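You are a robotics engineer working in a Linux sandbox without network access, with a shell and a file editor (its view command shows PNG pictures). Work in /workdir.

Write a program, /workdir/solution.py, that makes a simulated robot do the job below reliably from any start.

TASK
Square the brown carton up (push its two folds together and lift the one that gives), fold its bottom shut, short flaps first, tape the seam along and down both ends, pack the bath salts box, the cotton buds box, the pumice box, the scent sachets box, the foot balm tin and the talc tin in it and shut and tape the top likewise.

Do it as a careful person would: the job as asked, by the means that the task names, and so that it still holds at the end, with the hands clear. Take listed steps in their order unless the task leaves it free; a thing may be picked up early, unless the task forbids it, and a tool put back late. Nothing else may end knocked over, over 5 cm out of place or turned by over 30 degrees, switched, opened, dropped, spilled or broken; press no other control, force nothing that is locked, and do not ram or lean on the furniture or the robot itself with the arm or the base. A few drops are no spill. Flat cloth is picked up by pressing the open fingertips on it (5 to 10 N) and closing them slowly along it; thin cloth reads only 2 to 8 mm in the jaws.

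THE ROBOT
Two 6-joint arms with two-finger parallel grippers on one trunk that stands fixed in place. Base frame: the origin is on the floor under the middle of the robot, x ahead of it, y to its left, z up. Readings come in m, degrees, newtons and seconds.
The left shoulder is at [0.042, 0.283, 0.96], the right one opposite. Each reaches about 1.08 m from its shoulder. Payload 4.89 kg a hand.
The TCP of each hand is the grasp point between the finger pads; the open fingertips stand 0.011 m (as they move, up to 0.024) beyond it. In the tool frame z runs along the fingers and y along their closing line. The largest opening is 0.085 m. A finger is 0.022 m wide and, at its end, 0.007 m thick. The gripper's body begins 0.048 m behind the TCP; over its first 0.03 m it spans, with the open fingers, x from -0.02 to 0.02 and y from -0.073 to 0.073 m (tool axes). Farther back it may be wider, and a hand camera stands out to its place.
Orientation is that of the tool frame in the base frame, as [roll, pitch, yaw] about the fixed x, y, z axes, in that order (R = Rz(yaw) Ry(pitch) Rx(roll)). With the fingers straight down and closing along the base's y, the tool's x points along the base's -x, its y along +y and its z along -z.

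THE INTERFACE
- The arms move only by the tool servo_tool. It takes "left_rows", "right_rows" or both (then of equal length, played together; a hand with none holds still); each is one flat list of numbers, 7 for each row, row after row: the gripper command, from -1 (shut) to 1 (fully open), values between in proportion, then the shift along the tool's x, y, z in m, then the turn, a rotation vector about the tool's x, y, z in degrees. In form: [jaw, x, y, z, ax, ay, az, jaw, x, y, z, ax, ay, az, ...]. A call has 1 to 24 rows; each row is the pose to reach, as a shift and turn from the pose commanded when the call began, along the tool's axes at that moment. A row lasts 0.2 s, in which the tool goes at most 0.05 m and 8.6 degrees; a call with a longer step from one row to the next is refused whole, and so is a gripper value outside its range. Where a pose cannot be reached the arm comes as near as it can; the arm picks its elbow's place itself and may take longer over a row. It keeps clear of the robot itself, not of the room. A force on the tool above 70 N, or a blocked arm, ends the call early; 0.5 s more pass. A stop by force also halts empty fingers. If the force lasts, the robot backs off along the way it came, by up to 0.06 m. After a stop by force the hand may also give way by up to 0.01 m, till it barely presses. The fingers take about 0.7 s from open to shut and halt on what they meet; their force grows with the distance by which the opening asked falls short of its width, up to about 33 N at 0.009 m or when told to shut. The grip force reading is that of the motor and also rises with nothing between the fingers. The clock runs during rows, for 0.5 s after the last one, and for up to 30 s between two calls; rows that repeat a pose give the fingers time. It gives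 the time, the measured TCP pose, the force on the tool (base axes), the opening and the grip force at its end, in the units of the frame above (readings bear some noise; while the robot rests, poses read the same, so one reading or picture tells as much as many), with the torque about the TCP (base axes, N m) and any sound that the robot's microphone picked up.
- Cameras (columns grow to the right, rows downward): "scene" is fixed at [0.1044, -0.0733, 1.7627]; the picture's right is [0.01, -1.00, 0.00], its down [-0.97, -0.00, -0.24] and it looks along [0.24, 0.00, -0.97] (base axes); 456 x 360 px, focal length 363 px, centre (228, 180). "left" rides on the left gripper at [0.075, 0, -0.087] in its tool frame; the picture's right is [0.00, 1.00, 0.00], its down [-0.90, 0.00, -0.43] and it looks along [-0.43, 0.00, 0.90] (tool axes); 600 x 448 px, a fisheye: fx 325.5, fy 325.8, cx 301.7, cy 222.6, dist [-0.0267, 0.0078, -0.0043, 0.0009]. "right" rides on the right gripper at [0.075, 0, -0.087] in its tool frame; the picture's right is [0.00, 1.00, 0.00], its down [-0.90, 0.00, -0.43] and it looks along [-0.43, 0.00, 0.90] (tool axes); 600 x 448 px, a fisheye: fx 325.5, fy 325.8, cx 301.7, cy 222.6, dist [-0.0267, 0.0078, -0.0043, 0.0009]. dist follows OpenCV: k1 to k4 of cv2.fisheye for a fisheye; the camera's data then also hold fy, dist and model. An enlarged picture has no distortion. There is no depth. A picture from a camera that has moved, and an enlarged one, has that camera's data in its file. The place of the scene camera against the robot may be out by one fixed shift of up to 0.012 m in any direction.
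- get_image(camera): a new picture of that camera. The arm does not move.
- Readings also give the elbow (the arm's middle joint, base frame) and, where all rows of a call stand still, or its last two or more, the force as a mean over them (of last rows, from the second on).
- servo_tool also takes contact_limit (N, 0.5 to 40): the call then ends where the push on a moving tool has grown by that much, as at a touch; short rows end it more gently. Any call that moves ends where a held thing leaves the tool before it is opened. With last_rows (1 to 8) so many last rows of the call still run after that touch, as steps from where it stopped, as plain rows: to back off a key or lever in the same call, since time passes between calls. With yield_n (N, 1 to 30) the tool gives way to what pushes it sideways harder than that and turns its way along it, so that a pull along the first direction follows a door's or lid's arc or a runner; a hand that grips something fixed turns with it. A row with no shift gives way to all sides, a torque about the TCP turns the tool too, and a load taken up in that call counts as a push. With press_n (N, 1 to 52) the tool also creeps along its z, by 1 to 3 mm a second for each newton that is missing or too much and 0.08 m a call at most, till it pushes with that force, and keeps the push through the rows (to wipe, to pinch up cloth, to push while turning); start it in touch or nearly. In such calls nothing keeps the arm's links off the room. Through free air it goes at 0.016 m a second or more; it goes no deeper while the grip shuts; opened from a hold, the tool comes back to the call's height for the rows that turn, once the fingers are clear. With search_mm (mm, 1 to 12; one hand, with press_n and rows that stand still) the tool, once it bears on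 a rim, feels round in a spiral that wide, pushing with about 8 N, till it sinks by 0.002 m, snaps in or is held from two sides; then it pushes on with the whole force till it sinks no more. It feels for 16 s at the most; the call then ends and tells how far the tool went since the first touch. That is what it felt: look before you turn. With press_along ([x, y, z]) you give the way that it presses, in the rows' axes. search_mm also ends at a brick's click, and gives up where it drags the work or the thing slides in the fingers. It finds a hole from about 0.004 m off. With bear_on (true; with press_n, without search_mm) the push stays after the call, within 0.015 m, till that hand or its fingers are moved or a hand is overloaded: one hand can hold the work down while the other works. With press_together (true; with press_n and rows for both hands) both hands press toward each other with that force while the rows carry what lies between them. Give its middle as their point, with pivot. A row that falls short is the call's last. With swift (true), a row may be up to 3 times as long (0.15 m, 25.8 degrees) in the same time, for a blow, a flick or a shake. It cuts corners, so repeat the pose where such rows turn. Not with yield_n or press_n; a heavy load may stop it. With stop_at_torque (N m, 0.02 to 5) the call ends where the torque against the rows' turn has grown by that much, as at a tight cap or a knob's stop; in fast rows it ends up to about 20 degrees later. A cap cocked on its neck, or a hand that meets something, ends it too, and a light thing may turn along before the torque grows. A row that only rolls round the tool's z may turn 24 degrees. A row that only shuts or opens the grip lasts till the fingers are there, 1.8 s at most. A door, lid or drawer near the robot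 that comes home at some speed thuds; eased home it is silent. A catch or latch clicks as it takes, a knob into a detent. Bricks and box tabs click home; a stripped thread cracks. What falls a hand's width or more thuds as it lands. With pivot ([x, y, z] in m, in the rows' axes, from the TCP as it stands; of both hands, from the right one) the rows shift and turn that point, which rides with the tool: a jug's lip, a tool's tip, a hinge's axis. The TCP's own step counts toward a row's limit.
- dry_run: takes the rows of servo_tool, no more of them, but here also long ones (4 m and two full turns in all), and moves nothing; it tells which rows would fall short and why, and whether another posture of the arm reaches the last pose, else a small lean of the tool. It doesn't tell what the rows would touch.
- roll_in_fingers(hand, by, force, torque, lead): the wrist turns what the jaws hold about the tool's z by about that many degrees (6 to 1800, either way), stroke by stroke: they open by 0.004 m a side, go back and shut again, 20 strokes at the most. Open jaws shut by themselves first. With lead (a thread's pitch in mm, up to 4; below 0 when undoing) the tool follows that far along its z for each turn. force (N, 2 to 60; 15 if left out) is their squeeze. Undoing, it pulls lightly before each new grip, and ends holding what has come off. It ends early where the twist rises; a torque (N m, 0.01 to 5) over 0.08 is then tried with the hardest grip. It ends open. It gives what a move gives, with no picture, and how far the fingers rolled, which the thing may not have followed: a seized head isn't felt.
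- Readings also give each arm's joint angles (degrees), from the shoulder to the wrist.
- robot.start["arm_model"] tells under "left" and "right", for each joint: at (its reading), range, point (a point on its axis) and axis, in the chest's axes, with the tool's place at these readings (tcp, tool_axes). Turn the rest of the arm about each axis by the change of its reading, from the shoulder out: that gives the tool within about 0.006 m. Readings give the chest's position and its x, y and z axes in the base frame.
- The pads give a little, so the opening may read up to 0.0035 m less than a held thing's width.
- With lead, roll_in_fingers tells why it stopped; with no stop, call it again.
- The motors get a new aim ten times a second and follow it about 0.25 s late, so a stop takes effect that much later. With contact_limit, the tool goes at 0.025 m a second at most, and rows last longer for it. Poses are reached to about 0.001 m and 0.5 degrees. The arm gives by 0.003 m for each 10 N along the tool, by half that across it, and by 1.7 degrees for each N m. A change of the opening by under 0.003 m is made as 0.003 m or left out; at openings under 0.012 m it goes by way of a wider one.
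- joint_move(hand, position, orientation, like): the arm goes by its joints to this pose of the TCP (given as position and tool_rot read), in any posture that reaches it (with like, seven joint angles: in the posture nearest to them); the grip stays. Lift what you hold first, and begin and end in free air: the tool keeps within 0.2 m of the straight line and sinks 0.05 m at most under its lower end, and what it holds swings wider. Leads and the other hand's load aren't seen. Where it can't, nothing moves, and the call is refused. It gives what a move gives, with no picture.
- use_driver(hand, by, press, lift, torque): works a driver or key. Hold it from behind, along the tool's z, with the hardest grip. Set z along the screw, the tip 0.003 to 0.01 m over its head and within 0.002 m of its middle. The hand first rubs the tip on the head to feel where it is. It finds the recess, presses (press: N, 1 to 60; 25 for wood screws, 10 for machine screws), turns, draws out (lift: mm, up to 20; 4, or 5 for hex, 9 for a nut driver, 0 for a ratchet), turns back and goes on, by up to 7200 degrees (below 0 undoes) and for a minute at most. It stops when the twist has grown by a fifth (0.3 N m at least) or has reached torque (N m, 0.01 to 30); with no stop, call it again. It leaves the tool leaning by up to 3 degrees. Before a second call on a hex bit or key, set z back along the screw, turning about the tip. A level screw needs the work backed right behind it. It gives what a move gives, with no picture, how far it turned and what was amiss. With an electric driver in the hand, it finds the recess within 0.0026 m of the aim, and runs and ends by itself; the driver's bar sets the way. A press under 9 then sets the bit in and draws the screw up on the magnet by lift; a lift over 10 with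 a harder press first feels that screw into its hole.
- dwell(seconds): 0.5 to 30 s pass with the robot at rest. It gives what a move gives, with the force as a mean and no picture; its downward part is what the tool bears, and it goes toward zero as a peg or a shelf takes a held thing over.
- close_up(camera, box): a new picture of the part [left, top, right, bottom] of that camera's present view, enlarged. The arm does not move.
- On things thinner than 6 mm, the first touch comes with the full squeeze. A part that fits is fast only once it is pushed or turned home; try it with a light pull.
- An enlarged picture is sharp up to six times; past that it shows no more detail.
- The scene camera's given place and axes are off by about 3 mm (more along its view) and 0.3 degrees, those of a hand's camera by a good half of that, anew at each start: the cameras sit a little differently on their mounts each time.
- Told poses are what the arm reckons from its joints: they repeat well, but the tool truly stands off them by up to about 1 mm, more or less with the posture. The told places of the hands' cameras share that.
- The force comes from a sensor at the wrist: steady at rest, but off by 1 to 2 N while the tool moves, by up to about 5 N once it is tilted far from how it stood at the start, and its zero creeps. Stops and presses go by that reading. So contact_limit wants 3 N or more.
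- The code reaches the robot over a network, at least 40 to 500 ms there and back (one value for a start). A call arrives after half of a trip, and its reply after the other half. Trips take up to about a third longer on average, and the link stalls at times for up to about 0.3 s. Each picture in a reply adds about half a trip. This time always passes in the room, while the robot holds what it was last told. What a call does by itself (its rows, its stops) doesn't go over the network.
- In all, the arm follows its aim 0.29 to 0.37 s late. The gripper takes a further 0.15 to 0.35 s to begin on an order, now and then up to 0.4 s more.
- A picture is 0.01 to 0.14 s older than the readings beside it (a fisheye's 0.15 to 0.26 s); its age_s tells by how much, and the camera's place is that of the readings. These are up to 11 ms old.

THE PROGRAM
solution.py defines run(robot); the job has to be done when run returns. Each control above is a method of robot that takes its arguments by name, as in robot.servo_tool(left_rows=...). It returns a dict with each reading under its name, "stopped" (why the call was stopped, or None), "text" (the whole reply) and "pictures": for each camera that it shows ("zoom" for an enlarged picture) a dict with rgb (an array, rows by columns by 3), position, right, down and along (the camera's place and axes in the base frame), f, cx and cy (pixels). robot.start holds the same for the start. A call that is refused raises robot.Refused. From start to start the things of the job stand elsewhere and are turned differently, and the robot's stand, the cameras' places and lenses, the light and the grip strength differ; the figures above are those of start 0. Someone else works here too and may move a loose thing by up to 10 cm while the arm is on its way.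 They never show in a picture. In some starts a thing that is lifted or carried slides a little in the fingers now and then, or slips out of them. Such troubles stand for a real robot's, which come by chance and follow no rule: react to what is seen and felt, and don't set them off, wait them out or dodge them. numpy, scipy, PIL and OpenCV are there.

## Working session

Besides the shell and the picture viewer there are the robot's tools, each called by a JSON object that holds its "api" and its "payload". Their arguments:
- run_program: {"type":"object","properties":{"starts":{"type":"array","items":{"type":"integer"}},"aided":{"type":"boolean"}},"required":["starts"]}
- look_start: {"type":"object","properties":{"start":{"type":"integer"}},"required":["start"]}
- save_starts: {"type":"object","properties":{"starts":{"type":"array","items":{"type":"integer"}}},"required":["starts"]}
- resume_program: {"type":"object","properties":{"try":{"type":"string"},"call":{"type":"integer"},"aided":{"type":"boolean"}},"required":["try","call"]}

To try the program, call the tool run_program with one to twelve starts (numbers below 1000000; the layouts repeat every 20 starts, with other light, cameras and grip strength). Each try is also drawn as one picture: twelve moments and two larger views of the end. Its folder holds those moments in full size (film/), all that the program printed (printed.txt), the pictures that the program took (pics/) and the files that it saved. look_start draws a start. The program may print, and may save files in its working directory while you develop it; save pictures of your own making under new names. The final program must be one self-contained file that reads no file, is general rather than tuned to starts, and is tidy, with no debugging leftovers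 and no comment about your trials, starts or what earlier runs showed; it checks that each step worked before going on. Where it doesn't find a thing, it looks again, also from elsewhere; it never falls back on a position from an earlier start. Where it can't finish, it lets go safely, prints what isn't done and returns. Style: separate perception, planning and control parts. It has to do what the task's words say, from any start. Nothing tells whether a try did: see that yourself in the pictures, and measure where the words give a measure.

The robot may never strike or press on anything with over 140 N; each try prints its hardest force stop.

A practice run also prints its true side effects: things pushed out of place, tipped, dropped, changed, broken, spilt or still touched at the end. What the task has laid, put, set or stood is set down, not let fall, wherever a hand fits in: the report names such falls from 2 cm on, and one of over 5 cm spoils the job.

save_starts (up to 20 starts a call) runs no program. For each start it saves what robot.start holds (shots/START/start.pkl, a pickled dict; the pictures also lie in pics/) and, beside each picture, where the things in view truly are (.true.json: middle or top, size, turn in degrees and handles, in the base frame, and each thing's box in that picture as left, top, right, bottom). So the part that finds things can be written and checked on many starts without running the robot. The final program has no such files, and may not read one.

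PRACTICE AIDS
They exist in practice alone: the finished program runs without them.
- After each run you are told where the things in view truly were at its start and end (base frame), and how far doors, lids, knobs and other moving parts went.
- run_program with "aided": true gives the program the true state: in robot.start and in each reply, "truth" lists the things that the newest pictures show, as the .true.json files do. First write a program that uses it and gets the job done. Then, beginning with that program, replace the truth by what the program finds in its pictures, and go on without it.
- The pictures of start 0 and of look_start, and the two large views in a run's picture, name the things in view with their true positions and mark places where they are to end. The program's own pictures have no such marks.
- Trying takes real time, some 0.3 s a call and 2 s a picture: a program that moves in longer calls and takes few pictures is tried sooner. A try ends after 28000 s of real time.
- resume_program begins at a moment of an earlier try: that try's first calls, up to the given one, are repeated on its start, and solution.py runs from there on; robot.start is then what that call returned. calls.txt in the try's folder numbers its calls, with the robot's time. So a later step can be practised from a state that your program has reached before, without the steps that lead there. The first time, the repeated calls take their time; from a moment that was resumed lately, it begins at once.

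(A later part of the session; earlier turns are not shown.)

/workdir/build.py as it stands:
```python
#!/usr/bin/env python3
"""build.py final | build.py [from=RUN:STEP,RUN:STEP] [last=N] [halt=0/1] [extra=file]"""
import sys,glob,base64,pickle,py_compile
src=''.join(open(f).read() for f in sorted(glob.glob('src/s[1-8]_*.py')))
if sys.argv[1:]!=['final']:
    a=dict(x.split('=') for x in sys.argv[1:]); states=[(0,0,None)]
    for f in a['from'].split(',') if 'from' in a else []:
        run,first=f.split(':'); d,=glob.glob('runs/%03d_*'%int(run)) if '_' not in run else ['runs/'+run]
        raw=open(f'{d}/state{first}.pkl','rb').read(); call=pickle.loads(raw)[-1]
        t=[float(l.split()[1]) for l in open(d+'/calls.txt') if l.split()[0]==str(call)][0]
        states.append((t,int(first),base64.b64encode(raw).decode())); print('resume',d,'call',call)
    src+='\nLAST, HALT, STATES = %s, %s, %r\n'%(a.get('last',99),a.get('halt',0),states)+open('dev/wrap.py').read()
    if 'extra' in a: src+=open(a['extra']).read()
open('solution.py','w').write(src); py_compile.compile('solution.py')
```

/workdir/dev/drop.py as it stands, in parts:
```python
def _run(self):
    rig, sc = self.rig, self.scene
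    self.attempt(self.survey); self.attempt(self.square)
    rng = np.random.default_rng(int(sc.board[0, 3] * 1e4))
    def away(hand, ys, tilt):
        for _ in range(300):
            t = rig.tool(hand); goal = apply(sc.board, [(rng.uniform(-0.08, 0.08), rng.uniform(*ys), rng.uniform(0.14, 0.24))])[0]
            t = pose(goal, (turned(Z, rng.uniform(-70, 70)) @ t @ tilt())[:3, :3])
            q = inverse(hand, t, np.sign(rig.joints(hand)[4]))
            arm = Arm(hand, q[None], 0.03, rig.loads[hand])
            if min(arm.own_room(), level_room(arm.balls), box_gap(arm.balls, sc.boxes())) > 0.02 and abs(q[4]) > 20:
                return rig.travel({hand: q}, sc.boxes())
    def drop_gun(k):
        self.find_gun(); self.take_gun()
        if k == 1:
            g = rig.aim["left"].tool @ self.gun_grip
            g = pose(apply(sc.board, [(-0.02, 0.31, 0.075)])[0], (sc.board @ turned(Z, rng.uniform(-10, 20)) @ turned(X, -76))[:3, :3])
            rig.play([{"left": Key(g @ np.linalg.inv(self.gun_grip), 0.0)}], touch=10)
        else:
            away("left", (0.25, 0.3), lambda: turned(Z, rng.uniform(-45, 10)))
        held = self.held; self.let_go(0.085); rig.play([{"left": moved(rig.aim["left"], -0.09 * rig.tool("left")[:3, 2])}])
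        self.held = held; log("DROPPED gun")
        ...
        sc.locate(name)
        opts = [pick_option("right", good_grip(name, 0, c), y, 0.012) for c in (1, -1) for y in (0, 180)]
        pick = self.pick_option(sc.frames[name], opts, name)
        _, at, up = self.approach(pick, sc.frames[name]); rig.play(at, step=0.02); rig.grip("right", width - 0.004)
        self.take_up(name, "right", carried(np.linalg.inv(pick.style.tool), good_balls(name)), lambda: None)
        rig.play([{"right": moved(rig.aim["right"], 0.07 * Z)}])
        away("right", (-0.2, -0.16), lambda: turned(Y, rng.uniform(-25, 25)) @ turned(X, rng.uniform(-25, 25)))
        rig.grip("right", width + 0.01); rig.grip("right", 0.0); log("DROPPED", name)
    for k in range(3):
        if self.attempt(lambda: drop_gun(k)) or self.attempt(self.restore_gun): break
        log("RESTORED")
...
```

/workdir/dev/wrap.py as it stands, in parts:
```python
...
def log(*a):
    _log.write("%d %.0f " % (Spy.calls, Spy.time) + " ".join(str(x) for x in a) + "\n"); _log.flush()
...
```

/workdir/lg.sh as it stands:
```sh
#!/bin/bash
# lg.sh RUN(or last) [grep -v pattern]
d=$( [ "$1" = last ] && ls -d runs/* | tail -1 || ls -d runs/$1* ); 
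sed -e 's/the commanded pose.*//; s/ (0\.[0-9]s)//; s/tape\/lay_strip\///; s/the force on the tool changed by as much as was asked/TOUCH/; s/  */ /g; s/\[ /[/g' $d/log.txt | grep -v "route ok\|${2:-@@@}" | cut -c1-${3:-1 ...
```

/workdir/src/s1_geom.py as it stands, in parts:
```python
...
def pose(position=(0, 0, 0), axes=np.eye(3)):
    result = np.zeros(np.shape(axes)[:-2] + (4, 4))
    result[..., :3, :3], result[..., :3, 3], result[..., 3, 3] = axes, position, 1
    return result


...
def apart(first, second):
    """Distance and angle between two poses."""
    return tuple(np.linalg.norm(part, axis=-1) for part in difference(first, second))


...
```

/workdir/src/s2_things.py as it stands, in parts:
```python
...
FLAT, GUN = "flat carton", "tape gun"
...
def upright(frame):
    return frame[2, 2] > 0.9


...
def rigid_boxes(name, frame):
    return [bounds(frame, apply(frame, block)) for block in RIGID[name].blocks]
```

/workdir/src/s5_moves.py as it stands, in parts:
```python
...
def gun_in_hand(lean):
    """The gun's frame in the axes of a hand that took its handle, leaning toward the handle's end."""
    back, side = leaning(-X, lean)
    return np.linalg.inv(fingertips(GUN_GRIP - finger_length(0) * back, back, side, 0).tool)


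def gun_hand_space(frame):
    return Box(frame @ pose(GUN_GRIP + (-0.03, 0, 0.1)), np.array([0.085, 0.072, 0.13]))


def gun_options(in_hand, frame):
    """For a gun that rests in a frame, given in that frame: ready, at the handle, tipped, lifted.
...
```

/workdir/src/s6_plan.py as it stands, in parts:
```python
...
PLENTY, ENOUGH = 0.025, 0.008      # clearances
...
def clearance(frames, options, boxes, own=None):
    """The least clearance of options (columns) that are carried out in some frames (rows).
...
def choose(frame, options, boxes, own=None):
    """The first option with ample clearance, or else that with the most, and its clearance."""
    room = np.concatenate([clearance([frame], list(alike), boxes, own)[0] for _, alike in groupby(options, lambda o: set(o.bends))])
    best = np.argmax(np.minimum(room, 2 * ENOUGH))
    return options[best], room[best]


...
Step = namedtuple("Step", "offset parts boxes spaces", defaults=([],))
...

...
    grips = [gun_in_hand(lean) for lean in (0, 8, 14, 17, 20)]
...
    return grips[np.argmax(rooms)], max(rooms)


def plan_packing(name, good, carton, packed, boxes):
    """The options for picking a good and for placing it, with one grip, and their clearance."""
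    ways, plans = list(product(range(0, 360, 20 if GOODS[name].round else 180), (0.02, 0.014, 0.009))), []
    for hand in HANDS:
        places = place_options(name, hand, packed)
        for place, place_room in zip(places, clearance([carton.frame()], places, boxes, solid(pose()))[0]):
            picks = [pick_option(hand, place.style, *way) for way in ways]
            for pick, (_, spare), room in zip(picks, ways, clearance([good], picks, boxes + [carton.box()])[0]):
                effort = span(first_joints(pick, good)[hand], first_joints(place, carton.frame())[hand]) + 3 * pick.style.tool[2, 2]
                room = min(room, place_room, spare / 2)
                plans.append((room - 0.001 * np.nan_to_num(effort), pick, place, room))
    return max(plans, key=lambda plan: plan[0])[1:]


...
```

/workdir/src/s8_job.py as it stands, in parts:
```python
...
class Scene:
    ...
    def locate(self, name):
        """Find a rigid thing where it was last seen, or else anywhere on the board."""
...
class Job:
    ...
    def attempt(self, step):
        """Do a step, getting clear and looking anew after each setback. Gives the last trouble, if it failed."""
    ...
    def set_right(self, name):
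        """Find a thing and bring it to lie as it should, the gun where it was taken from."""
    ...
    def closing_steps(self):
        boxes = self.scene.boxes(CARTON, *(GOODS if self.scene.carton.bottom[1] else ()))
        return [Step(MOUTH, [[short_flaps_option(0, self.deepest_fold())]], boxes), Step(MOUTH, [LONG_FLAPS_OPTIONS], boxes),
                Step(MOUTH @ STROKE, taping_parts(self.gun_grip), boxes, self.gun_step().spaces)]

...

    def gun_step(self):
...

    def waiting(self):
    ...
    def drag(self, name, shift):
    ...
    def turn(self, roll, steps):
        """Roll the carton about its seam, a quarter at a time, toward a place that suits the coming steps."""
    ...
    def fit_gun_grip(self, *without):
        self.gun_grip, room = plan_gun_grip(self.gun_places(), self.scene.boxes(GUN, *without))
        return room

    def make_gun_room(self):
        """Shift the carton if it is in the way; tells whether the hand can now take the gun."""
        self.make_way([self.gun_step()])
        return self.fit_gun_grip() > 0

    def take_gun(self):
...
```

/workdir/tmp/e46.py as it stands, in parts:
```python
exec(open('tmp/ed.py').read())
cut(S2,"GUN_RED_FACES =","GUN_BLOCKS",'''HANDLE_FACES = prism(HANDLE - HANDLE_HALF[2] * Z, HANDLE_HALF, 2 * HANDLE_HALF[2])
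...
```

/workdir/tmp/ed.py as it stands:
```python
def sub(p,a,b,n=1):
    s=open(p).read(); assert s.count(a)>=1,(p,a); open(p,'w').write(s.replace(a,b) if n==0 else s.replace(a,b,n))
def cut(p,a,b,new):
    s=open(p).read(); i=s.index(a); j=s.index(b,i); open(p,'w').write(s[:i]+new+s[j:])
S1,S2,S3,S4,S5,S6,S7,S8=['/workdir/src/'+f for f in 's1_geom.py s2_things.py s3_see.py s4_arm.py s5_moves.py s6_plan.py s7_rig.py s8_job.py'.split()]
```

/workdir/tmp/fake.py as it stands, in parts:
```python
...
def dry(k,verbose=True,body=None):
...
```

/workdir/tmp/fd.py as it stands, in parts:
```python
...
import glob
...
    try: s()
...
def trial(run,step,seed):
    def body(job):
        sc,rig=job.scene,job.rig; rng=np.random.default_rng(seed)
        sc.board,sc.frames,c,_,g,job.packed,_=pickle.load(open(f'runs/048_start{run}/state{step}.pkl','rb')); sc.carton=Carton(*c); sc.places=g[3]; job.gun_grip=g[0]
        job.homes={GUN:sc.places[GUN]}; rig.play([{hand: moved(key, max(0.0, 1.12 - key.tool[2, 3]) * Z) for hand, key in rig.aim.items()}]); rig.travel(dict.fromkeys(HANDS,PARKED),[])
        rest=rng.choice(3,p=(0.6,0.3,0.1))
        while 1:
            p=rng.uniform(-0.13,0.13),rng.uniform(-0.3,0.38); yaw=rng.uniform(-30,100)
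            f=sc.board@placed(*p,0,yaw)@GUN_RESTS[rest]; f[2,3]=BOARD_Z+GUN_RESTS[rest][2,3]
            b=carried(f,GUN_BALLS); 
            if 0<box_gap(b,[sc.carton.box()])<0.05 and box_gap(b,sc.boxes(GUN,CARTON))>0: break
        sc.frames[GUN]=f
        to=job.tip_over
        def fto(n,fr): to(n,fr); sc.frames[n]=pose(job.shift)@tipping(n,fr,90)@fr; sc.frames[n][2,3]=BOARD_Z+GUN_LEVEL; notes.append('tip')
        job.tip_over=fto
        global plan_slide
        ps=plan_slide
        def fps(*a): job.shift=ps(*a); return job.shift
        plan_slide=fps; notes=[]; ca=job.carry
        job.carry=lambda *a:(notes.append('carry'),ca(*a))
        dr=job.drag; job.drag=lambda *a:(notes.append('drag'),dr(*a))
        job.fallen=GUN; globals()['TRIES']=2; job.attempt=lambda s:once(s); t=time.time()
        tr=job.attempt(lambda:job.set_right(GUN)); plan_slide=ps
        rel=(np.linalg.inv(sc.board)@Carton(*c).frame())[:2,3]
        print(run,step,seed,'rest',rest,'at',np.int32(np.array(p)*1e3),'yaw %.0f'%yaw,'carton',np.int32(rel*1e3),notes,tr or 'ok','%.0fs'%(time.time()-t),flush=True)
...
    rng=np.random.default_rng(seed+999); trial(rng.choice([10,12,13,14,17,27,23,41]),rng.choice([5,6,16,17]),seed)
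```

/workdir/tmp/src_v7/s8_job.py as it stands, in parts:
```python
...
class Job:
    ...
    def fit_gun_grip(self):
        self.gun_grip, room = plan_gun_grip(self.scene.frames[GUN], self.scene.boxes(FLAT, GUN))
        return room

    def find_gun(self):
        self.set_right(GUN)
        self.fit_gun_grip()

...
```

```bash
cd /workdir && python3 - <<'E'
exec(open('tmp/ed.py').read())
cut(S6,'def plan_gun_grip','def plan_packing','''def plan_gun_grip(places, boxes):
    """The gun's frame in a hand that takes it as upright as its reach to some places allows, and the clearance."""
    grips = [gun_in_hand(lean) for lean in (0, 8, 14, 17, 20)]
    rooms = [min(ENOUGH, *(choose(place, gun_options(grip, place), boxes)[1] for place in places)) for grip in grips]
    return grips[np.argmax(rooms)], max(rooms)


''')
sub(S8,'plan_gun_grip(self.scene.frames[GUN], self','plan_gun_grip(self.gun_places(), self')
sub(S8,'''    def gun_step(self):
        frames = self.scene.frames[GUN], *self.homes.values()
        return Step(pose(), [], [], [box for frame in frames for box in (gun_hand_space(frame), *rigid_boxes(GUN, frame))])
''','''    def gun_places(self):
        return [self.scene.frames[GUN], *self.homes.values()]

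    def gun_step(self):
        spaces = [box for place in self.gun_places() for box in (gun_hand_space(place), *rigid_boxes(GUN, place))]
        return Step(pose(), [], [], spaces)
''')
s=open('tmp/fd.py').read()
s=s.replace("if len(sys.argv)>2:\n  for seed in range(int(sys.argv[1]),int(sys.argv[2])):","if len(sys.argv)>1:\n  for seed in eval(sys.argv[1]):").replace("dry(run%20,False,body)","dry(run%20,len(sys.argv)>2,body)").replace("job.fallen=GUN; t=","job.fallen=GUN; globals()['TRIES']=2; job.attempt=lambda s:once(s); t=")
s=s.replace("def trial(","def once(s):\n    try: s()\n    except Setback as e: return str(e)+' '+traceback.extract_tb(sys.exc_info()[2])[-2].name\ndef trial(")
open('tmp/fd.py','w').write(s)
E
./build.py; export OMP_NUM_THREADS=1 OPENBLAS_NUM_THREADS=1; (timeout 560 python3 tmp/fd.py "[12,20,11,46,49]" v > tmp/f1.txt 2>&1 & timeout 560 python3 tmp/fd.py "[27,36,44,4,9,28]" v > tmp/f2.txt 2>&1; wait); cat tmp/f1.txt tmp/f2.txt | cut -c1-150
```

```text
      8    1 take_gun room 2 [12] {'left': -1}
13 6 12 rest 0 at [-81 155] yaw 93 carton [ 26 -40] [] ok 10s
      8    4 carry roll -180 to -33 6 -90 [[0, 38, 1, 1], [0, 38, 1, 1]] room 23
     30    6 drag [-0.05 -0.03 -0.  ]
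     30    6 drag room 25 [4] {'left': 1}
     48    9 carry roll -180 to -33 -34 -90 [[0, 38, 1, 1], [0, 38, 1, 1]] room 22
     70   11 drag [ 0.04 -0.11  0.  ]
     70   11 drag room 18 [0] {'left': 1}
     92   11 take_gun room 25 [11] {'left': 1}
13 5 20 rest 0 at [-36 319] yaw 86 carton [-23  39] ['carry', 'drag', 'carry', 'drag'] ok 11s
     10    1 carry roll -180 to -55 -124 -79 [[0, 38, 1, 1], [0, 38, 1, 1]] room 25
     34    2 take_gun room 25 [3] {'left': 1}
27 5 11 rest 0 at [  0 109] yaw -26 carton [-89 -81] ['carry'] ok 2s
     12    3 carry roll -360 to -27 76 -89 [[30, 28, 1, 1], [0, 38, 1, 1]] room 16
     50    6 tip_over room 25 [0] {'right': 1}
     75    6 take_gun room 23 [0] {'left': 1}
27 17 46 rest 2 at [ 112 -242] yaw 52 carton [ -28 -114] ['carry', 'tip'] ok 7s
     11    0 take_gun room 11 [5] {'left': 1}
27 16 49 rest 0 at [  40 -290] yaw 71 carton [-27 -83] [] ok 6s
      9    4 carry roll -180 to 30 118 -130 [[0, 38, 1, 1], [0, 38, 1, 1]] room 25
     33    8 tip_over room 25 [2] {'right': 1}
     61   11 carry roll -180 to -30 79 -140 [[0, 38, 1, 1], [0, 38, 1, 1]] room 25
     93   13 drag [ 0.04 -0.01  0.  ]
     93   13 drag room 25 [1] {'left': 1}
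    122   15 drag [-0.   -0.02 -0.  ]
    122   15 drag room 25 [1] {'left': 1}
    138   17 drag [-0. -0. -0.]
    138   17 drag room 25 [1] {'left': 1}
17 5 27 rest 1 at [  65 -117] yaw 73 carton [-3 84] ['carry', 'tip', 'carry', 'drag', 'drag', 'drag'] the tape gun does not come to lie as it should <
      9    2 drag [ 0.02 -0.01  0.  ]
      9    2 drag room 10 [2] {'left': 1}
     26    4 drag [-0. -0. -0.]
     26    4 drag room 10 [10] {'right': 1}
     55    6 drag [-0. -0. -0.]
     55    6 drag room 10 [10] {'right': 1}
     82    9 drag [-0. -0. -0.]
     82    9 drag room 10 [10] {'right': 1}
12 6 36 rest 0 at [-83   0] yaw 64 carton [ 31 -82] ['drag', 'drag', 'drag', 'drag'] the tape gun does not come to lie as it should <lambda> 10s
     10    2 drag [-0.07  0.06 -0.  ]
     10    2 drag room 1 [0] {'left': 1}
     36    3 take_gun room 13 [1] {'left': 1}
27 5 44 rest 0 at [38 55] yaw -15 carton [-89 -81] ['drag'] ok 3s
      8    2 tip_over room -0 [0] {'left': 1}
13 5 4 rest 2 at [ 50 224] yaw -5 carton [-23  39] [] the arms have no room fpo 2s
      9    2 tip_over room -2 [8] {'right': -1}
13 5 9 rest 1 at [  24 -118] yaw -8 carton [-23  39] [] the arms have no room fpo 2s
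      8    5 tip_over room -13 [4] {'left': 1}
17 5 28 rest 1 at [117  62] yaw 72 carton [-3 84] [] the arms have no room fpo 5s
```

```bash
cd /workdir && python3 - <<'E'
s=open('dev/drop.py').read()
s=s.replace("self.attempt(self.square)\n","self.attempt(self.square); self.attempt(lambda: self.turn(180, self.closing_steps()))\n")
s=s.replace("self.find_gun(); self.take_gun()","self.set_right(GUN); self.make_gun_room(); self.take_gun()").replace("(-0.02, 0.31, 0.075)","(0.0, 0.29, 0.075)").replace('away("left", (0.25, 0.3)','away("left", (0.27, 0.32)')
i=s.index("    for k in range(3):")
s=s[:i]+'''    def drag_test():
        self.set_right(GUN); self.homes[GUN] = sc.frames[GUN]
        for shift in ((0.04, 0, 0), (-0.02, -0.04, 0)):
            self.drag(GUN, np.array(shift)); want = sc.frames[GUN]; sc.locate(GUN); log("DRAGGED off by", [np.round(v, 3) for v in apart(want, sc.frames[GUN])])
    room = self.make_gun_room
    self.make_gun_room = lambda: upright(sc.frames[GUN]) and room()
    for test in (drag_test, lambda: drop_gun(1), lambda: drop_gun(0)):
        if self.attempt(test) or self.attempt(lambda: self.set_right(GUN)): break
        log("RESTORED")
Job.run = _run
'''
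open('dev/drop.py','w').write(s)
E
./build.py extra=dev/drop.py && echo ok
```

```text
ok
```

{"api": "run_program", "payload": {"starts": [1,4,8,16], "aided": true}}

```text
start 1: the program ran to its end; ended at 635 s after 251 calls; force stops 0; side effects: none; picture: runs/049_start1/film.png
truly, at the start (base frame, m): brown carton middle [0.446, 0.26, 0.75], turned -102.0 degrees; bath salts box middle [0.575, -0.178, 0.766], turned 7.0 degrees; brown carton inside top [0.402, 0.269, 0.826], turned -102.0 degrees; cotton buds box middle [0.588, -0.09, 0.764], turned -13.0 degrees; pumice box middle [0.469, -0.166, 0.762], turned -143.0 degrees; scent sachets box middle [0.416, -0.062, 0.763], turned -156.0 degrees; foot balm tin middle [0.3, -0.179, 0.763], turned -42.0 degrees; talc tin middle [0.314, -0.077, 0.767], turned -19.0 degrees; brown carton left top flap middle [0.536, 0.278, 0.756], turned to 0.0 degrees (shut 90.0, open 0.0); red tape gun middle [0.457, 0.522, 0.777], turned -2.0 degrees; brown carton front top flap middle [0.533, 0.242, 0.75], turned to 0.0 degrees (shut 90.0, open 0.0); brown carton left wall middle [0.453, 0.295, 0.756], turned to 2.0 degrees (shut 90.0, open 0.0); carton leaflet middle [0.768, 0.107, 0.873], turned -87.0 degrees; brown carton left bottom flap middle [0.37, 0.312, 0.756], turned to 0.0 degrees (shut 90.0, open 0.0); packing board middle [0.455, 0.195, 0.744], turned -90.0 degrees; brown carton right top flap middle [0.492, 0.062, 0.752], turned to -0.0 degrees (shut 90.0, open 0.0)
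truly, at the end (base frame, m): brown carton middle [0.388, 0.263, 0.874], turned -110.0 degrees; bath salts box middle [0.575, -0.178, 0.766], turned 7.0 degrees; brown carton inside top [0.46, 0.237, 0.919], turned -110.0 degrees; cotton buds box middle [0.588, -0.09, 0.764], turned -13.0 degrees; pumice box middle [0.469, -0.166, 0.762], turned -143.0 degrees; scent sachets box middle [0.416, -0.062, 0.763], turned -156.0 degrees; foot balm tin middle [0.3, -0.179, 0.763], turned -42.0 degrees; talc tin middle [0.314, -0.077, 0.767], turned -19.0 degrees; red tape gun middle [0.37, 0.532, 0.792], turned 5.0 degrees; brown carton left bottom flap middle [0.497, 0.336, 0.959], turned to 0.0 degrees (shut 90.0, open 0.0); brown carton left wall middle [0.497, 0.336, 0.874], turned to 85.5 degrees (shut 90.0, open 0.0); brown carton front bottom flap middle [0.388, 0.263, 0.963], turned to 0.0 degrees (shut 90.0, open 0.0); brown carton left top flap middle [0.497, 0.336, 0.79], turned to 0.0 degrees (shut 90.0, open 0.0); brown carton back bottom flap middle [0.528, 0.2, 0.963], turned to 0.0 degrees (shut 90.0, open 0.0)
truly, parts that move: brown carton left top flap turns from 90 (shut) to 0 (open) degrees: 0 at the start, 0 to 0 on the way, 0 at the end; brown carton front top flap turns from 90 (shut) to 0 (open) degrees: 0 at the start, 0 to 0.8 on the way, 0.8 at the end; brown carton left wall turns from 90 (shut) to 0 (open) degrees: 2 at the start, 2 to 126.9 on the way, 85.5 at the end; brown carton left bottom flap turns from 90 (shut) to 0 (open) degrees: 0 at the start, 0 to 0 on the way, 0 at the end; brown carton right top flap turns from 90 (shut) to 0 (open) degrees: -0 at the start, -0 to -0 on the way, -0 at the end; brown carton front bottom flap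 turns from 90 (shut) to 0 (open) degrees: 0 at the start, 0 to 0 on the way, 0 at the end; brown carton right wall turns from 90 (shut) to 0 (open) degrees: 2 at the start, 2 to 126.9 on the way, 85.5 at the end; brown carton right bottom flap turns from 90 (shut) to 0 (open) degrees: -0 at the start, -0 to 0.1 on the way, 0.1 at the end

start 4: the program ran to its end; ended at 905 s after 371 calls; force stops 0; side effects: none; picture: runs/049_start4/film.png
truly, at the start (base frame, m): brown carton middle [0.545, 0.26, 0.75], turned -90.0 degrees; bath salts box middle [0.421, -0.182, 0.766], turned -122.0 degrees; brown carton inside top [0.5, 0.26, 0.826], turned -90.0 degrees; cotton buds box middle [0.66, -0.063, 0.764], turned -90.0 degrees; pumice box middle [0.752, -0.21, 0.759], turned 4.0 degrees; scent sachets box middle [0.575, -0.073, 0.763], turned -54.0 degrees; foot balm tin middle [0.536, -0.159, 0.763], turned 0.0 degrees; talc tin middle [0.421, -0.085, 0.767], turned -34.0 degrees; red tape gun middle [0.557, 0.522, 0.777], turned -2.0 degrees; brown carton left top flap middle [0.63, 0.295, 0.756], turned to 0.0 degrees (shut 90.0, open 0.0); brown carton left wall middle [0.545, 0.295, 0.756], turned to 2.0 degrees (shut 90.0, open 0.0); brown carton front top flap middle [0.634, 0.26, 0.75], turned to 0.0 degrees (shut 90.0, open 0.0); brown carton left bottom flap middle [0.46, 0.295, 0.756], turned to 0.0 degrees (shut 90.0, open 0.0); brown carton right wall middle [0.545, 0.075, 0.752], turned to 2.0 degrees (shut 90.0, open 0.0); brown carton right top flap middle [0.63, 0.075, 0.752], turned to -0.0 degrees (shut 90.0, open 0.0); brown carton right bottom flap middle [0.46, 0.075, 0.752], turned to -0.0 degrees (shut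 90.0, open 0.0)
truly, at the end (base frame, m): brown carton middle [0.47, 0.161, 0.874], turned -130.0 degrees; bath salts box middle [0.421, -0.182, 0.766], turned -122.0 degrees; brown carton inside top [0.529, 0.112, 0.919], turned -130.0 degrees; cotton buds box middle [0.66, -0.063, 0.764], turned -90.0 degrees; pumice box middle [0.752, -0.21, 0.759], turned 4.0 degrees; scent sachets box middle [0.575, -0.073, 0.763], turned -54.0 degrees; foot balm tin middle [0.536, -0.159, 0.763], turned 0.0 degrees; talc tin middle [0.421, -0.085, 0.767], turned -34.0 degrees; brown carton front bottom flap middle [0.47, 0.161, 0.963], turned to 0.0 degrees (shut 90.0, open 0.0); brown carton left bottom flap middle [0.6, 0.197, 0.959], turned to 0.0 degrees (shut 90.0, open 0.0); brown carton left wall middle [0.6, 0.197, 0.874], turned to 89.1 degrees (shut 90.0, open 0.0); brown carton front top flap middle [0.47, 0.161, 0.786], turned to 0.1 degrees (shut 90.0, open 0.0); red tape gun middle [0.474, 0.533, 0.792], turned -14.0 degrees; brown carton right bottom flap middle [0.458, 0.025, 0.959], turned to -0.0 degrees (shut 90.0, open 0.0); brown carton left top flap middle [0.6, 0.197, 0.79], turned to 0.0 degrees (shut 90.0, open 0.0); brown carton back bottom flap middle [0.587, 0.061, 0.963], turned to 0.0 degrees (shut 90.0, open 0.0)
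truly, parts that move: brown carton left top flap turns from 90 (shut) to 0 (open) degrees: 0 at the start, 0 to 0 on the way, 0 at the end; brown carton left wall turns from 90 (shut) to 0 (open) degrees: 2 at the start, 2 to 126.9 on the way, 89.1 at the end; brown carton front top flap turns from 90 (shut) to 0 (open) degrees: 0 at the start, 0 to 0.1 on the way, 0.1 at the end; brown carton left bottom flap turns from 90 (shut) to 0 (open) degrees: 0 at the start, 0 to 0 on the way, 0 at the end; brown carton right wall turns from 90 (shut) to 0 (open) degrees: 2 at the start, 2 to 126.9 on the way, 89.1 at the end; brown carton right top flap turns from 90 (shut) to 0 (open) degrees: -0 at the start, -0 to -0 on the way, -0 at the end; brown carton right bottom flap turns from 90 (shut) to 0 (open) degrees: -0 at the start, -0 to -0 on the way, -0 at the end; brown carton front bottom flap turns from 90 (shut) to 0 (open) degrees: 0 at the start, 0 to 0 on the way, 0 at the end

start 8: the program ran to its end; ended at 599 s after 261 calls; force stops 0; side effects: none; picture: runs/049_start8/film.png
truly, at the start (base frame, m): bath salts box middle [0.56, -0.175, 0.766], turned -90.0 degrees; brown carton inside top [0.4, 0.26, 0.826], turned -90.0 degrees; cotton buds box middle [0.586, -0.091, 0.764], turned -16.0 degrees; pumice box middle [0.441, -0.165, 0.762], turned -19.0 degrees; scent sachets box middle [0.443, -0.041, 0.763], turned 87.0 degrees; foot balm tin middle [0.336, -0.14, 0.763], turned -166.0 degrees; talc tin middle [0.319, -0.063, 0.767], turned 115.0 degrees; brown carton left top flap middle [0.53, 0.295, 0.756], turned to 0.0 degrees (shut 90.0, open 0.0); red tape gun middle [0.457, 0.522, 0.777], turned -2.0 degrees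; brown carton front top flap middle [0.534, 0.26, 0.75], turned to 0.0 degrees (shut 90.0, open 0.0); brown carton left wall middle [0.445, 0.295, 0.756], turned to 2.0 degrees (shut 90.0, open 0.0); carton leaflet middle [0.745, 0.04, 0.873], turned -92.0 degrees; brown carton right top flap middle [0.53, 0.075, 0.752], turned to -0.0 degrees (shut 90.0, open 0.0); brown carton left bottom flap middle [0.36, 0.295, 0.756], turned to 0.0 degrees (shut 90.0, open 0.0); packing board middle [0.455, 0.195, 0.744], turned -90.0 degrees; brown carton right wall middle [0.445, 0.075, 0.752], turned to 2.0 degrees (shut 90.0, open 0.0)
truly, at the end (base frame, m): brown carton middle [0.413, 0.222, 0.874], turned -109.0 degrees; bath salts box middle [0.56, -0.175, 0.766], turned -90.0 degrees; brown carton inside top [0.486, 0.197, 0.919], turned -109.0 degrees; cotton buds box middle [0.586, -0.091, 0.764], turned -16.0 degrees; pumice box middle [0.441, -0.165, 0.762], turned -19.0 degrees; scent sachets box middle [0.443, -0.041, 0.763], turned 87.0 degrees; foot balm tin middle [0.336, -0.14, 0.763], turned -166.0 degrees; talc tin middle [0.319, -0.063, 0.767], turned 115.0 degrees; brown carton left bottom flap middle [0.522, 0.3, 0.959], turned to 0.0 degrees (shut 90.0, open 0.0); red tape gun middle [0.459, 0.523, 0.777], turned -1.0 degrees; brown carton left wall middle [0.522, 0.3, 0.874], turned to 88.4 degrees (shut 90.0, open 0.0); brown carton left top flap middle [0.522, 0.3, 0.79], turned to 0.0 degrees (shut 90.0, open 0.0); brown carton front bottom flap middle [0.413, 0.222, 0.963], turned to 0.0 degrees (shut 90.0, open 0.0); brown carton back bottom flap middle [0.557, 0.168, 0.963], turned to 0.0 degrees (shut 90.0, open 0.0); brown carton back wall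 middle [0.557, 0.168, 0.874], turned to 91.6 degrees (shut 90.0, open 0.0); brown carton front top flap middle [0.414, 0.222, 0.786], turned to 1.2 degrees (shut 90.0, open 0.0)
truly, parts that move: brown carton left top flap turns from 90 (shut) to 0 (open) degrees: 0 at the start, 0 to 0 on the way, 0 at the end; brown carton front top flap turns from 90 (shut) to 0 (open) degrees: 0 at the start, 0 to 1.6 on the way, 1.2 at the end; brown carton left wall turns from 90 (shut) to 0 (open) degrees: 2 at the start, 2 to 126.7 on the way, 88.4 at the end; brown carton right top flap turns from 90 (shut) to 0 (open) degrees: -0 at the start, -0 to -0 on the way, -0 at the end; brown carton left bottom flap turns from 90 (shut) to 0 (open) degrees: 0 at the start, 0 to 0 on the way, 0 at the end; brown carton right wall turns from 90 (shut) to 0 (open) degrees: 2 at the start, 2 to 126.7 on the way, 88.5 at the end; brown carton right bottom flap turns from 90 (shut) to 0 (open) degrees: -0 at the start, -0 to -0 on the way, -0 at the end; brown carton back bottom flap turns from 90 (shut) to 0 (open) degrees: 0 at the start, 0 to 0 on the way, 0 at the end

start 16: the program ran to its end; ended at 505 s after 211 calls; force stops 0; side effects: none; picture: runs/049_start16/film.png
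truly, at the start (base frame, m): bath salts box middle [0.66, -0.175, 0.766], turned -90.0 degrees; brown carton inside top [0.5, 0.26, 0.826], turned -90.0 degrees; cotton buds box middle [0.685, -0.077, 0.764], turned -73.0 degrees; pumice box middle [0.56, -0.175, 0.762], turned -90.0 degrees; scent sachets box middle [0.588, -0.065, 0.763], turned -7.0 degrees; foot balm tin middle [0.459, -0.216, 0.763], turned -90.0 degrees; talc tin middle [0.506, -0.083, 0.767], turned -66.0 degrees; red tape gun middle [0.557, 0.522, 0.777], turned -2.0 degrees; brown carton left wall middle [0.545, 0.295, 0.756], turned to 2.0 degrees (shut 90.0, open 0.0); brown carton left top flap middle [0.63, 0.295, 0.756], turned to 0.0 degrees (shut 90.0, open 0.0); brown carton left bottom flap middle [0.46, 0.295, 0.756], turned to 0.0 degrees (shut 90.0, open 0.0); brown carton front top flap middle [0.634, 0.26, 0.75], turned to 0.0 degrees (shut 90.0, open 0.0); brown carton front bottom flap middle [0.456, 0.26, 0.75], turned to 0.0 degrees (shut 90.0, open 0.0); packing board middle [0.555, 0.195, 0.744], turned -90.0 degrees; brown carton right wall middle [0.545, 0.075, 0.752], turned to 2.0 degrees (shut 90.0, open 0.0); brown carton right bottom flap middle [0.46, 0.075, 0.752], turned to -0.0 degrees (shut 90.0, open 0.0)
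truly, at the end (base frame, m): brown carton middle [0.471, 0.163, 0.874], turned -130.0 degrees; bath salts box middle [0.66, -0.175, 0.766], turned -90.0 degrees; brown carton inside top [0.53, 0.114, 0.919], turned -130.0 degrees; cotton buds box middle [0.685, -0.077, 0.764], turned -73.0 degrees; pumice box middle [0.56, -0.175, 0.762], turned -90.0 degrees; scent sachets box middle [0.588, -0.065, 0.763], turned -7.0 degrees; foot balm tin middle [0.459, -0.216, 0.763], turned -90.0 degrees; talc tin middle [0.506, -0.083, 0.767], turned -66.0 degrees; red tape gun middle [0.559, 0.522, 0.777], turned -2.0 degrees; brown carton left bottom flap middle [0.601, 0.198, 0.959], turned to 0.0 degrees (shut 90.0, open 0.0)
truly, parts that move: brown carton left wall turns from 90 (shut) to 0 (open) degrees: 2 at the start, 2 to 127.2 on the way, 88.8 at the end; brown carton left top flap turns from 90 (shut) to 0 (open) degrees: 0 at the start, 0 to 0 on the way, 0 at the end; brown carton left bottom flap turns from 90 (shut) to 0 (open) degrees: 0 at the start, 0 to 0 on the way, 0 at the end; brown carton front top flap turns from 90 (shut) to 0 (open) degrees: 0 at the start, 0 to 0.2 on the way, 0.2 at the end; brown carton front bottom flap turns from 90 (shut) to 0 (open) degrees: 0 at the start, 0 to 0 on the way, 0 at the end; brown carton right wall turns from 90 (shut) to 0 (open) degrees: 2 at the start, 2 to 127.2 on the way, 89.2 at the end; brown carton right bottom flap turns from 90 (shut) to 0 (open) degrees: -0 at the start, -0 to -0 on the way, -0 at the end; brown carton right top flap turns from 90 (shut) to 0 (open) degrees: -0 at the start, -0 to -0 on the way, 0 at the end
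```

```bash
cd /workdir && for k in 1 4 8 16; do echo "== $k"; ./lg.sh 049_start$k "@@" 140 | grep "DRAGGED\|DROPPED\|RESTORED\|SETBACK\|drag .*bear\|tip_over\|search.*gun" | awk 'BEGIN{p=""} {k=$3$4$5$8$9; if ($3!="search" || k!=p) print; p=k}' | sed 's/<run_path>.Setback://; s/set_right\///; s/ (.\..s)//' | tail -n +2 | head -34; done
```

```text
== 1
== 4
17 41 _run/square/drag bear z781 F[-1.2 0.8 8.1] T[0. 0.9 0.2]
54 149 search sup 0.87 merit 2.70 up 1.00 tape gun [557.1 521.7] -2.2 err [0.1 -0.3] -0.2
59 164 _run/drag_test/drag bear z822 F[-3.7 -0.9 14.7] T[-0.2 1. 0. ]
65 177 search sup 0.77 merit 2.21 up 1.00 tape gun [596.5 518. ] -2.4 err [-0.5 -4. ] -0.4
65 177 DRAGGED off by [np.float64(0.002), np.float64(0.107)]
70 193 _run/drag_test/drag bear z822 F[-3.6 -1.1 14.8] T[0.3 0.9 0. ]
76 205 search sup 0.90 merit 2.89 up 1.00 tape gun [577.5 480.3] -1.9 err [1.5 -3.7] 0.1
81 219 DRAGGED off by [np.float64(0.003), np.float64(0.453)]
85 230 search sup 0.86 merit 2.40 up 1.00 tape gun [574.8 480.6] -2.4 err [-1.2 -3.4] -0.4
105 269 search sup 0.70 merit 1.79 up 1.00 tape gun [558.1 520.9] -2.6 err [-1.9 -2.1] -0.6
105 269 RESTORED
109 276 search sup 0.93 merit 2.55 up 1.00 tape gun [561. 517.9] -2.5 err [1. -5.1] -0.5
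121 303 DROPPED gun
126 311 search sup 0.53 merit 0.53 up 0.00 tape gun [491.1 529.7] -15.4 err [17.1 -3.3] -1.4
132 321 search sup 0.54 merit 1.13 up 0.00 tape gun [508.9 527.4] -14.2 err [34.9 -5.6] -0.2
136 330 search sup 0.42 merit 0.25 up 0.00 tape gun [524.5 532.6] -9.3 err [50.5 -0.4] 4.7
143 343 search sup 0.55 merit 0.55 up 0.00 tape gun [468.3 520.6] -36.0 err [-5.7 -12.4] -22.0
148 356 search sup 0.68 merit 1.01 up 0.00 tape gun [540.7 520.3] 2.9 err [66.7 -12.7] 16.9
151 372 _run/tip_over l z926 e0.8 F[0.6 -0.1 -0.6] T[0.1 0.6 0.2] o51.1 g0
152 374 _run/tip_over l z926 e0.8 F[0.7 -0.1 -0.7] T[0.1 0.7 0.2] o0.0 g31
153 382 _run/tip_over l z890 e1.3 F[-0.7 1.1 -2.1] T[1.5 -1.3 -1. ] o0.0 g31
154 384 _run/tip_over l z890 e1.2 F[-0.9 1. -2.2] T[1.9 -1.6 -1.1] o38.0 g0
155 386 _run/tip_over l z932 e0.2 F[-1. 0.6 -2. ] T[2. -1.5 -1.1] o38.0 g0
159 391 search sup 0.56 merit 0.68 up 0.00 tape gun [475.6 540.1] -14.2 err [1.6 7.1] -0.2
165 402 search sup 0.45 merit 0.36 up 0.00 tape gun [487.4 534.2] -14.9 err [13.4 1.2] -0.9
170 418 search sup 0.43 merit 0.25 up 0.00 tape gun [302.5 548.2] 179.4 err [-171.5 15.2] 13.4
177 433 search sup 0.65 merit 0.94 up 0.00 tape gun [567.9 522.7] 17.9 err [93.9 -10.3] 31.9
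183 450 search sup 0.76 merit 1.03 up 0.00 tape gun [437. 484.7] -16.0 err [-37. -48.3] -2.0
185 462 _run/tip_over l z929 e0.6 F[0.2 0.1 0.4] T[-0.1 0.6 0. ] o51.1 g0
186 464 _run/tip_over l z929 e0.7 F[0.1 0.3 0.1] T[-0.4 0.4 0. ] o0.0 g31
188 476 _run/tip_over l z891 e0.6 F[-1.4 1.3 -1.8] T[1.1 -1.4 -1.7] o0.0 g30
189 478 _run/tip_over l z891 e0.6 F[-1.7 1.4 -1.8] T[1. -1.6 -1.8] o38.0 g0
190 480 _run/tip_over l z938 e1.1 F[-0.8 0.9 -2.2] T[1.9 -0.9 -1. ] o38.0 g0
194 486 search sup 0.57 merit 0.56 up 0.00 tape gun [477.1 538.4] -3.3 err [3.1 5.4] 10.7
== 8
17 39 _run/square/drag bear z781 F[-1.6 1.3 8. ] T[-0.4 -0.6 0. ]
55 142 search sup 0.73 merit 1.81 up 1.00 tape gun [457.7 521.3] -1.4 err [0.7 -0.7] 0.6
59 156 _run/drag_test/drag bear z822 F[-1.6 -0.3 14.5] T[-1.4 1.1 -0.1]
65 167 search sup 0.88 merit 2.70 up 1.00 tape gun [494.2 519.4] -2.3 err [-0.8 -1.6] -0.3
65 167 DRAGGED off by [np.float64(0.004), np.float64(0.876)]
69 178 _run/drag_test/drag bear z823 F[-3.9 0.1 16.7] T[-2.9 -0.2 -0.3]
75 190 search sup 0.88 merit 2.78 up 1.00 tape gun [474.2 483.7] -2.2 err [-1.8 -1.3] -0.2
75 190 DRAGGED off by [np.float64(0.004), np.float64(0.12)]
79 197 search sup 0.91 merit 2.60 up 1.00 tape gun [474.3 484. ] -2.5 err [-1.7 -1. ] -0.5
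91 223 SETBACK  stopped in row 5 (left hand): the held thing left the tool; 
95 230 search sup 0.89 merit 0.98 up 1.00 tape gun [450.6 444.7] 0.6 err [0.6 -2.3] 0.6
99 240 search sup 0.91 merit 2.55 up 1.00 tape gun [451.5 447. ] -0.3 err [1.5 -0. ] -0.3
103 246 search sup 0.93 merit 2.45 up 1.00 tape gun [451.5 447.4] -0.2 err [1.5 0.4] -0.2
139 317 search sup 0.81 merit 2.35 up 1.00 tape gun [459.3 521. ] -1.3 err [0.3 -1. ] -0.3
143 324 search sup 0.94 merit 2.60 up 1.00 tape gun [460. 522.] -1.6 err [1. -0.] -0.6
143 324 RESTORED
147 331 search sup 0.93 merit 2.60 up 1.00 tape gun [460. 521.8] -1.6 err [1. -0.2] -0.6
159 359 DROPPED gun
164 368 search sup 0.68 merit 0.70 up 0.00 tape gun [410.4 522.8] -12.9 err [2.4 5.8] -0.9
169 391 _run/tip_over l z797 e0.5 F[-0.7 0.3 0.9] T[-0.6 -0.8 -0.2] o51.3 g0
170 393 _run/tip_over l z797 e1.0 F[-1.1 -0.7 4.1] T[0.4 -2.3 -1. ] o34.0 g42
171 398 _run/tip_over l z802 e1.1 F[1.3 -2.5 -3.9] T[3.6 5.4 1.3] o34.0 g43
172 400 _run/tip_over l z801 e1.5 F[0.9 -2.9 0.4] T[3.3 1.3 0.5] o39.1 g8
174 403 _run/tip_over l z849 e0.4 F[1.3 -2.6 -1.4] T[3.2 1.1 0.4] o38.0 g3
180 418 search sup 0.78 merit 2.22 up 1.00 tape gun [420.7 482.1] -7.9 err [-0.3 -1.9] 0.1
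201 463 search sup 0.84 merit 2.49 up 1.00 tape gun [458.9 521.3] -1.2 err [-0.1 -1.7] -0.2
205 470 search sup 0.93 merit 2.55 up 1.00 tape gun [459.7 522.4] -1.5 err [0.7 -0.6] -0.5
205 470 RESTORED
209 477 search sup 0.93 merit 2.53 up 1.00 tape gun [459.7 522.4] -1.5 err [0.7 -0.6] -0.5
221 503 DROPPED gun
226 510 search sup 0.83 merit 1.07 up 0.00 tape gun [584.9 479.9] -19.6 err [2.9 5.9] 0.4
228 523 _run/tip_over l z928 e0.3 F[-0.4 0.1 0.6] T[-0.3 -0.6 -0.1] o51.3 g0
229 525 _run/tip_over l z928 e0.3 F[-0.2 -0.7 1. ] T[-0.2 -0.3 -0.7] o34.0 g42
231 538 _run/tip_over l z890 e0.3 F[1.6 -2.3 0.4] T[-0.2 4.9 1.9] o34.0 g43
== 16
17 41 _run/square/drag bear z781 F[-1.6 0.1 7.4] T[0.7 0.6 0.2]
54 146 search sup 0.89 merit 2.83 up 1.00 tape gun [557.7 520.9] -1.7 err [0.7 -1.1] 0.3
59 162 _run/drag_test/drag bear z822 F[-3. -0.8 15.6] T[-0.9 1.4 0.3]
65 174 search sup 0.93 merit 3.00 up 1.00 tape gun [595.6 520. ] -2.1 err [-0.4 -1. ] -0.1
65 174 DRAGGED off by [np.float64(0.002), np.float64(0.4)]
70 190 _run/drag_test/drag bear z822 F[-3.2 -0.4 16.2] T[-2.1 2.7 0.4]
77 206 search sup 0.92 merit 3.04 up 1.00 tape gun [576.4 484.6] -2.2 err [-0.6 -1.4] -0.2
77 206 DRAGGED off by [np.float64(0.004), np.float64(0.169)]
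82 216 search sup 0.92 merit 2.96 up 1.00 tape gun [576.2 484.6] -2.3 err [-0.8 -1.4] -0.3
102 259 search sup 0.94 merit 2.87 up 1.00 tape gun [558. 519.9] -2.2 err [-0. -1.1] -0.2
102 259 RESTORED
106 265 search sup 0.94 merit 2.64 up 1.00 tape gun [558.5 519.4] -2.1 err [0.5 -1.6] -0.1
118 293 DROPPED gun
123 302 search sup 0.78 merit 1.16 up 0.00 tape gun [513.1 522.4] -13.3 err [3.1 4.4] -0.3
125 317 _run/tip_over l z797 e0.6 F[0.2 -0.1 0.2] T[0.1 0.2 0.1] o51.2 g0
126 320 _run/tip_over l z797 e0.8 F[0.4 -0.2 0. ] T[-0.5 0.7 -0.1] o34.0 g34
127 324 _run/tip_over l z803 e0.4 F[3.6 0.3 -3.4] T[0.2 7.4 4.3] o34.0 g34
128 326 _run/tip_over l z802 e0.3 F[2.9 -0.5 0.7] T[0.7 3.2 3.7] o40.3 g9
130 329 _run/tip_over l z849 e0.7 F[4.6 -0.6 -0.5] T[-0.3 4.4 4.5] o38.4 g3
135 340 search sup 0.93 merit 2.90 up 1.00 tape gun [527. 445.8] -11.0 err [-1. -1.2] 0.0
154 379 search sup 0.92 merit 2.91 up 1.00 tape gun [559.6 520.6] -2.2 err [0.6 -1.4] -0.2
158 385 search sup 0.94 merit 2.66 up 1.00 tape gun [559.9 520.1] -2.1 err [0.9 -1.9] -0.1
158 385 RESTORED
162 392 search sup 0.95 merit 2.65 up 1.00 tape gun [560. 520.2] -2.1 err [1. -1.8] -0.1
173 416 DROPPED gun
178 424 search sup 0.88 merit 1.71 up 0.00 tape gun [629.9 462.8] -50.0 err [2.9 3.8] 1.0
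180 436 _run/tip_over l z929 e0.4 F[0.4 0.5 0.9] T[-0.8 0.4 0.1] o51.2 g0
181 439 _run/tip_over l z929 e0.4 F[0.1 -0.1 1.6] T[-0.9 0.8 -0.3] o34.0 g34
182 447 _run/tip_over l z890 e0.5 F[3.8 0.3 2. ] T[-2.1 9.1 3.1] o34.0 g33
183 449 _run/tip_over l z891 e1.0 F[3.4 0.4 1.1] T[-1.9 4.8 2.7] o37.6 g1
184 452 _run/tip_over l z937 e0.2 F[2.7 -0.2 1.6] T[-1.1 3.5 2.7] o37.6 g0
188 459 search sup 0.95 merit 2.84 up 1.00 tape gun [557.9 405. ] -9.8 err [-0.1 -2. ] 0.2
207 498 search sup 0.91 merit 2.77 up 1.00 tape gun [558.6 521.1] -1.9 err [-0.4 -0.9] 0.1
211 504 search sup 0.94 merit 2.64 up 1.00 tape gun [558.9 520.6] -1.9 err [-0.1 -1.4] 0.1sed: read error on runs/049_start1: Is a directory
```

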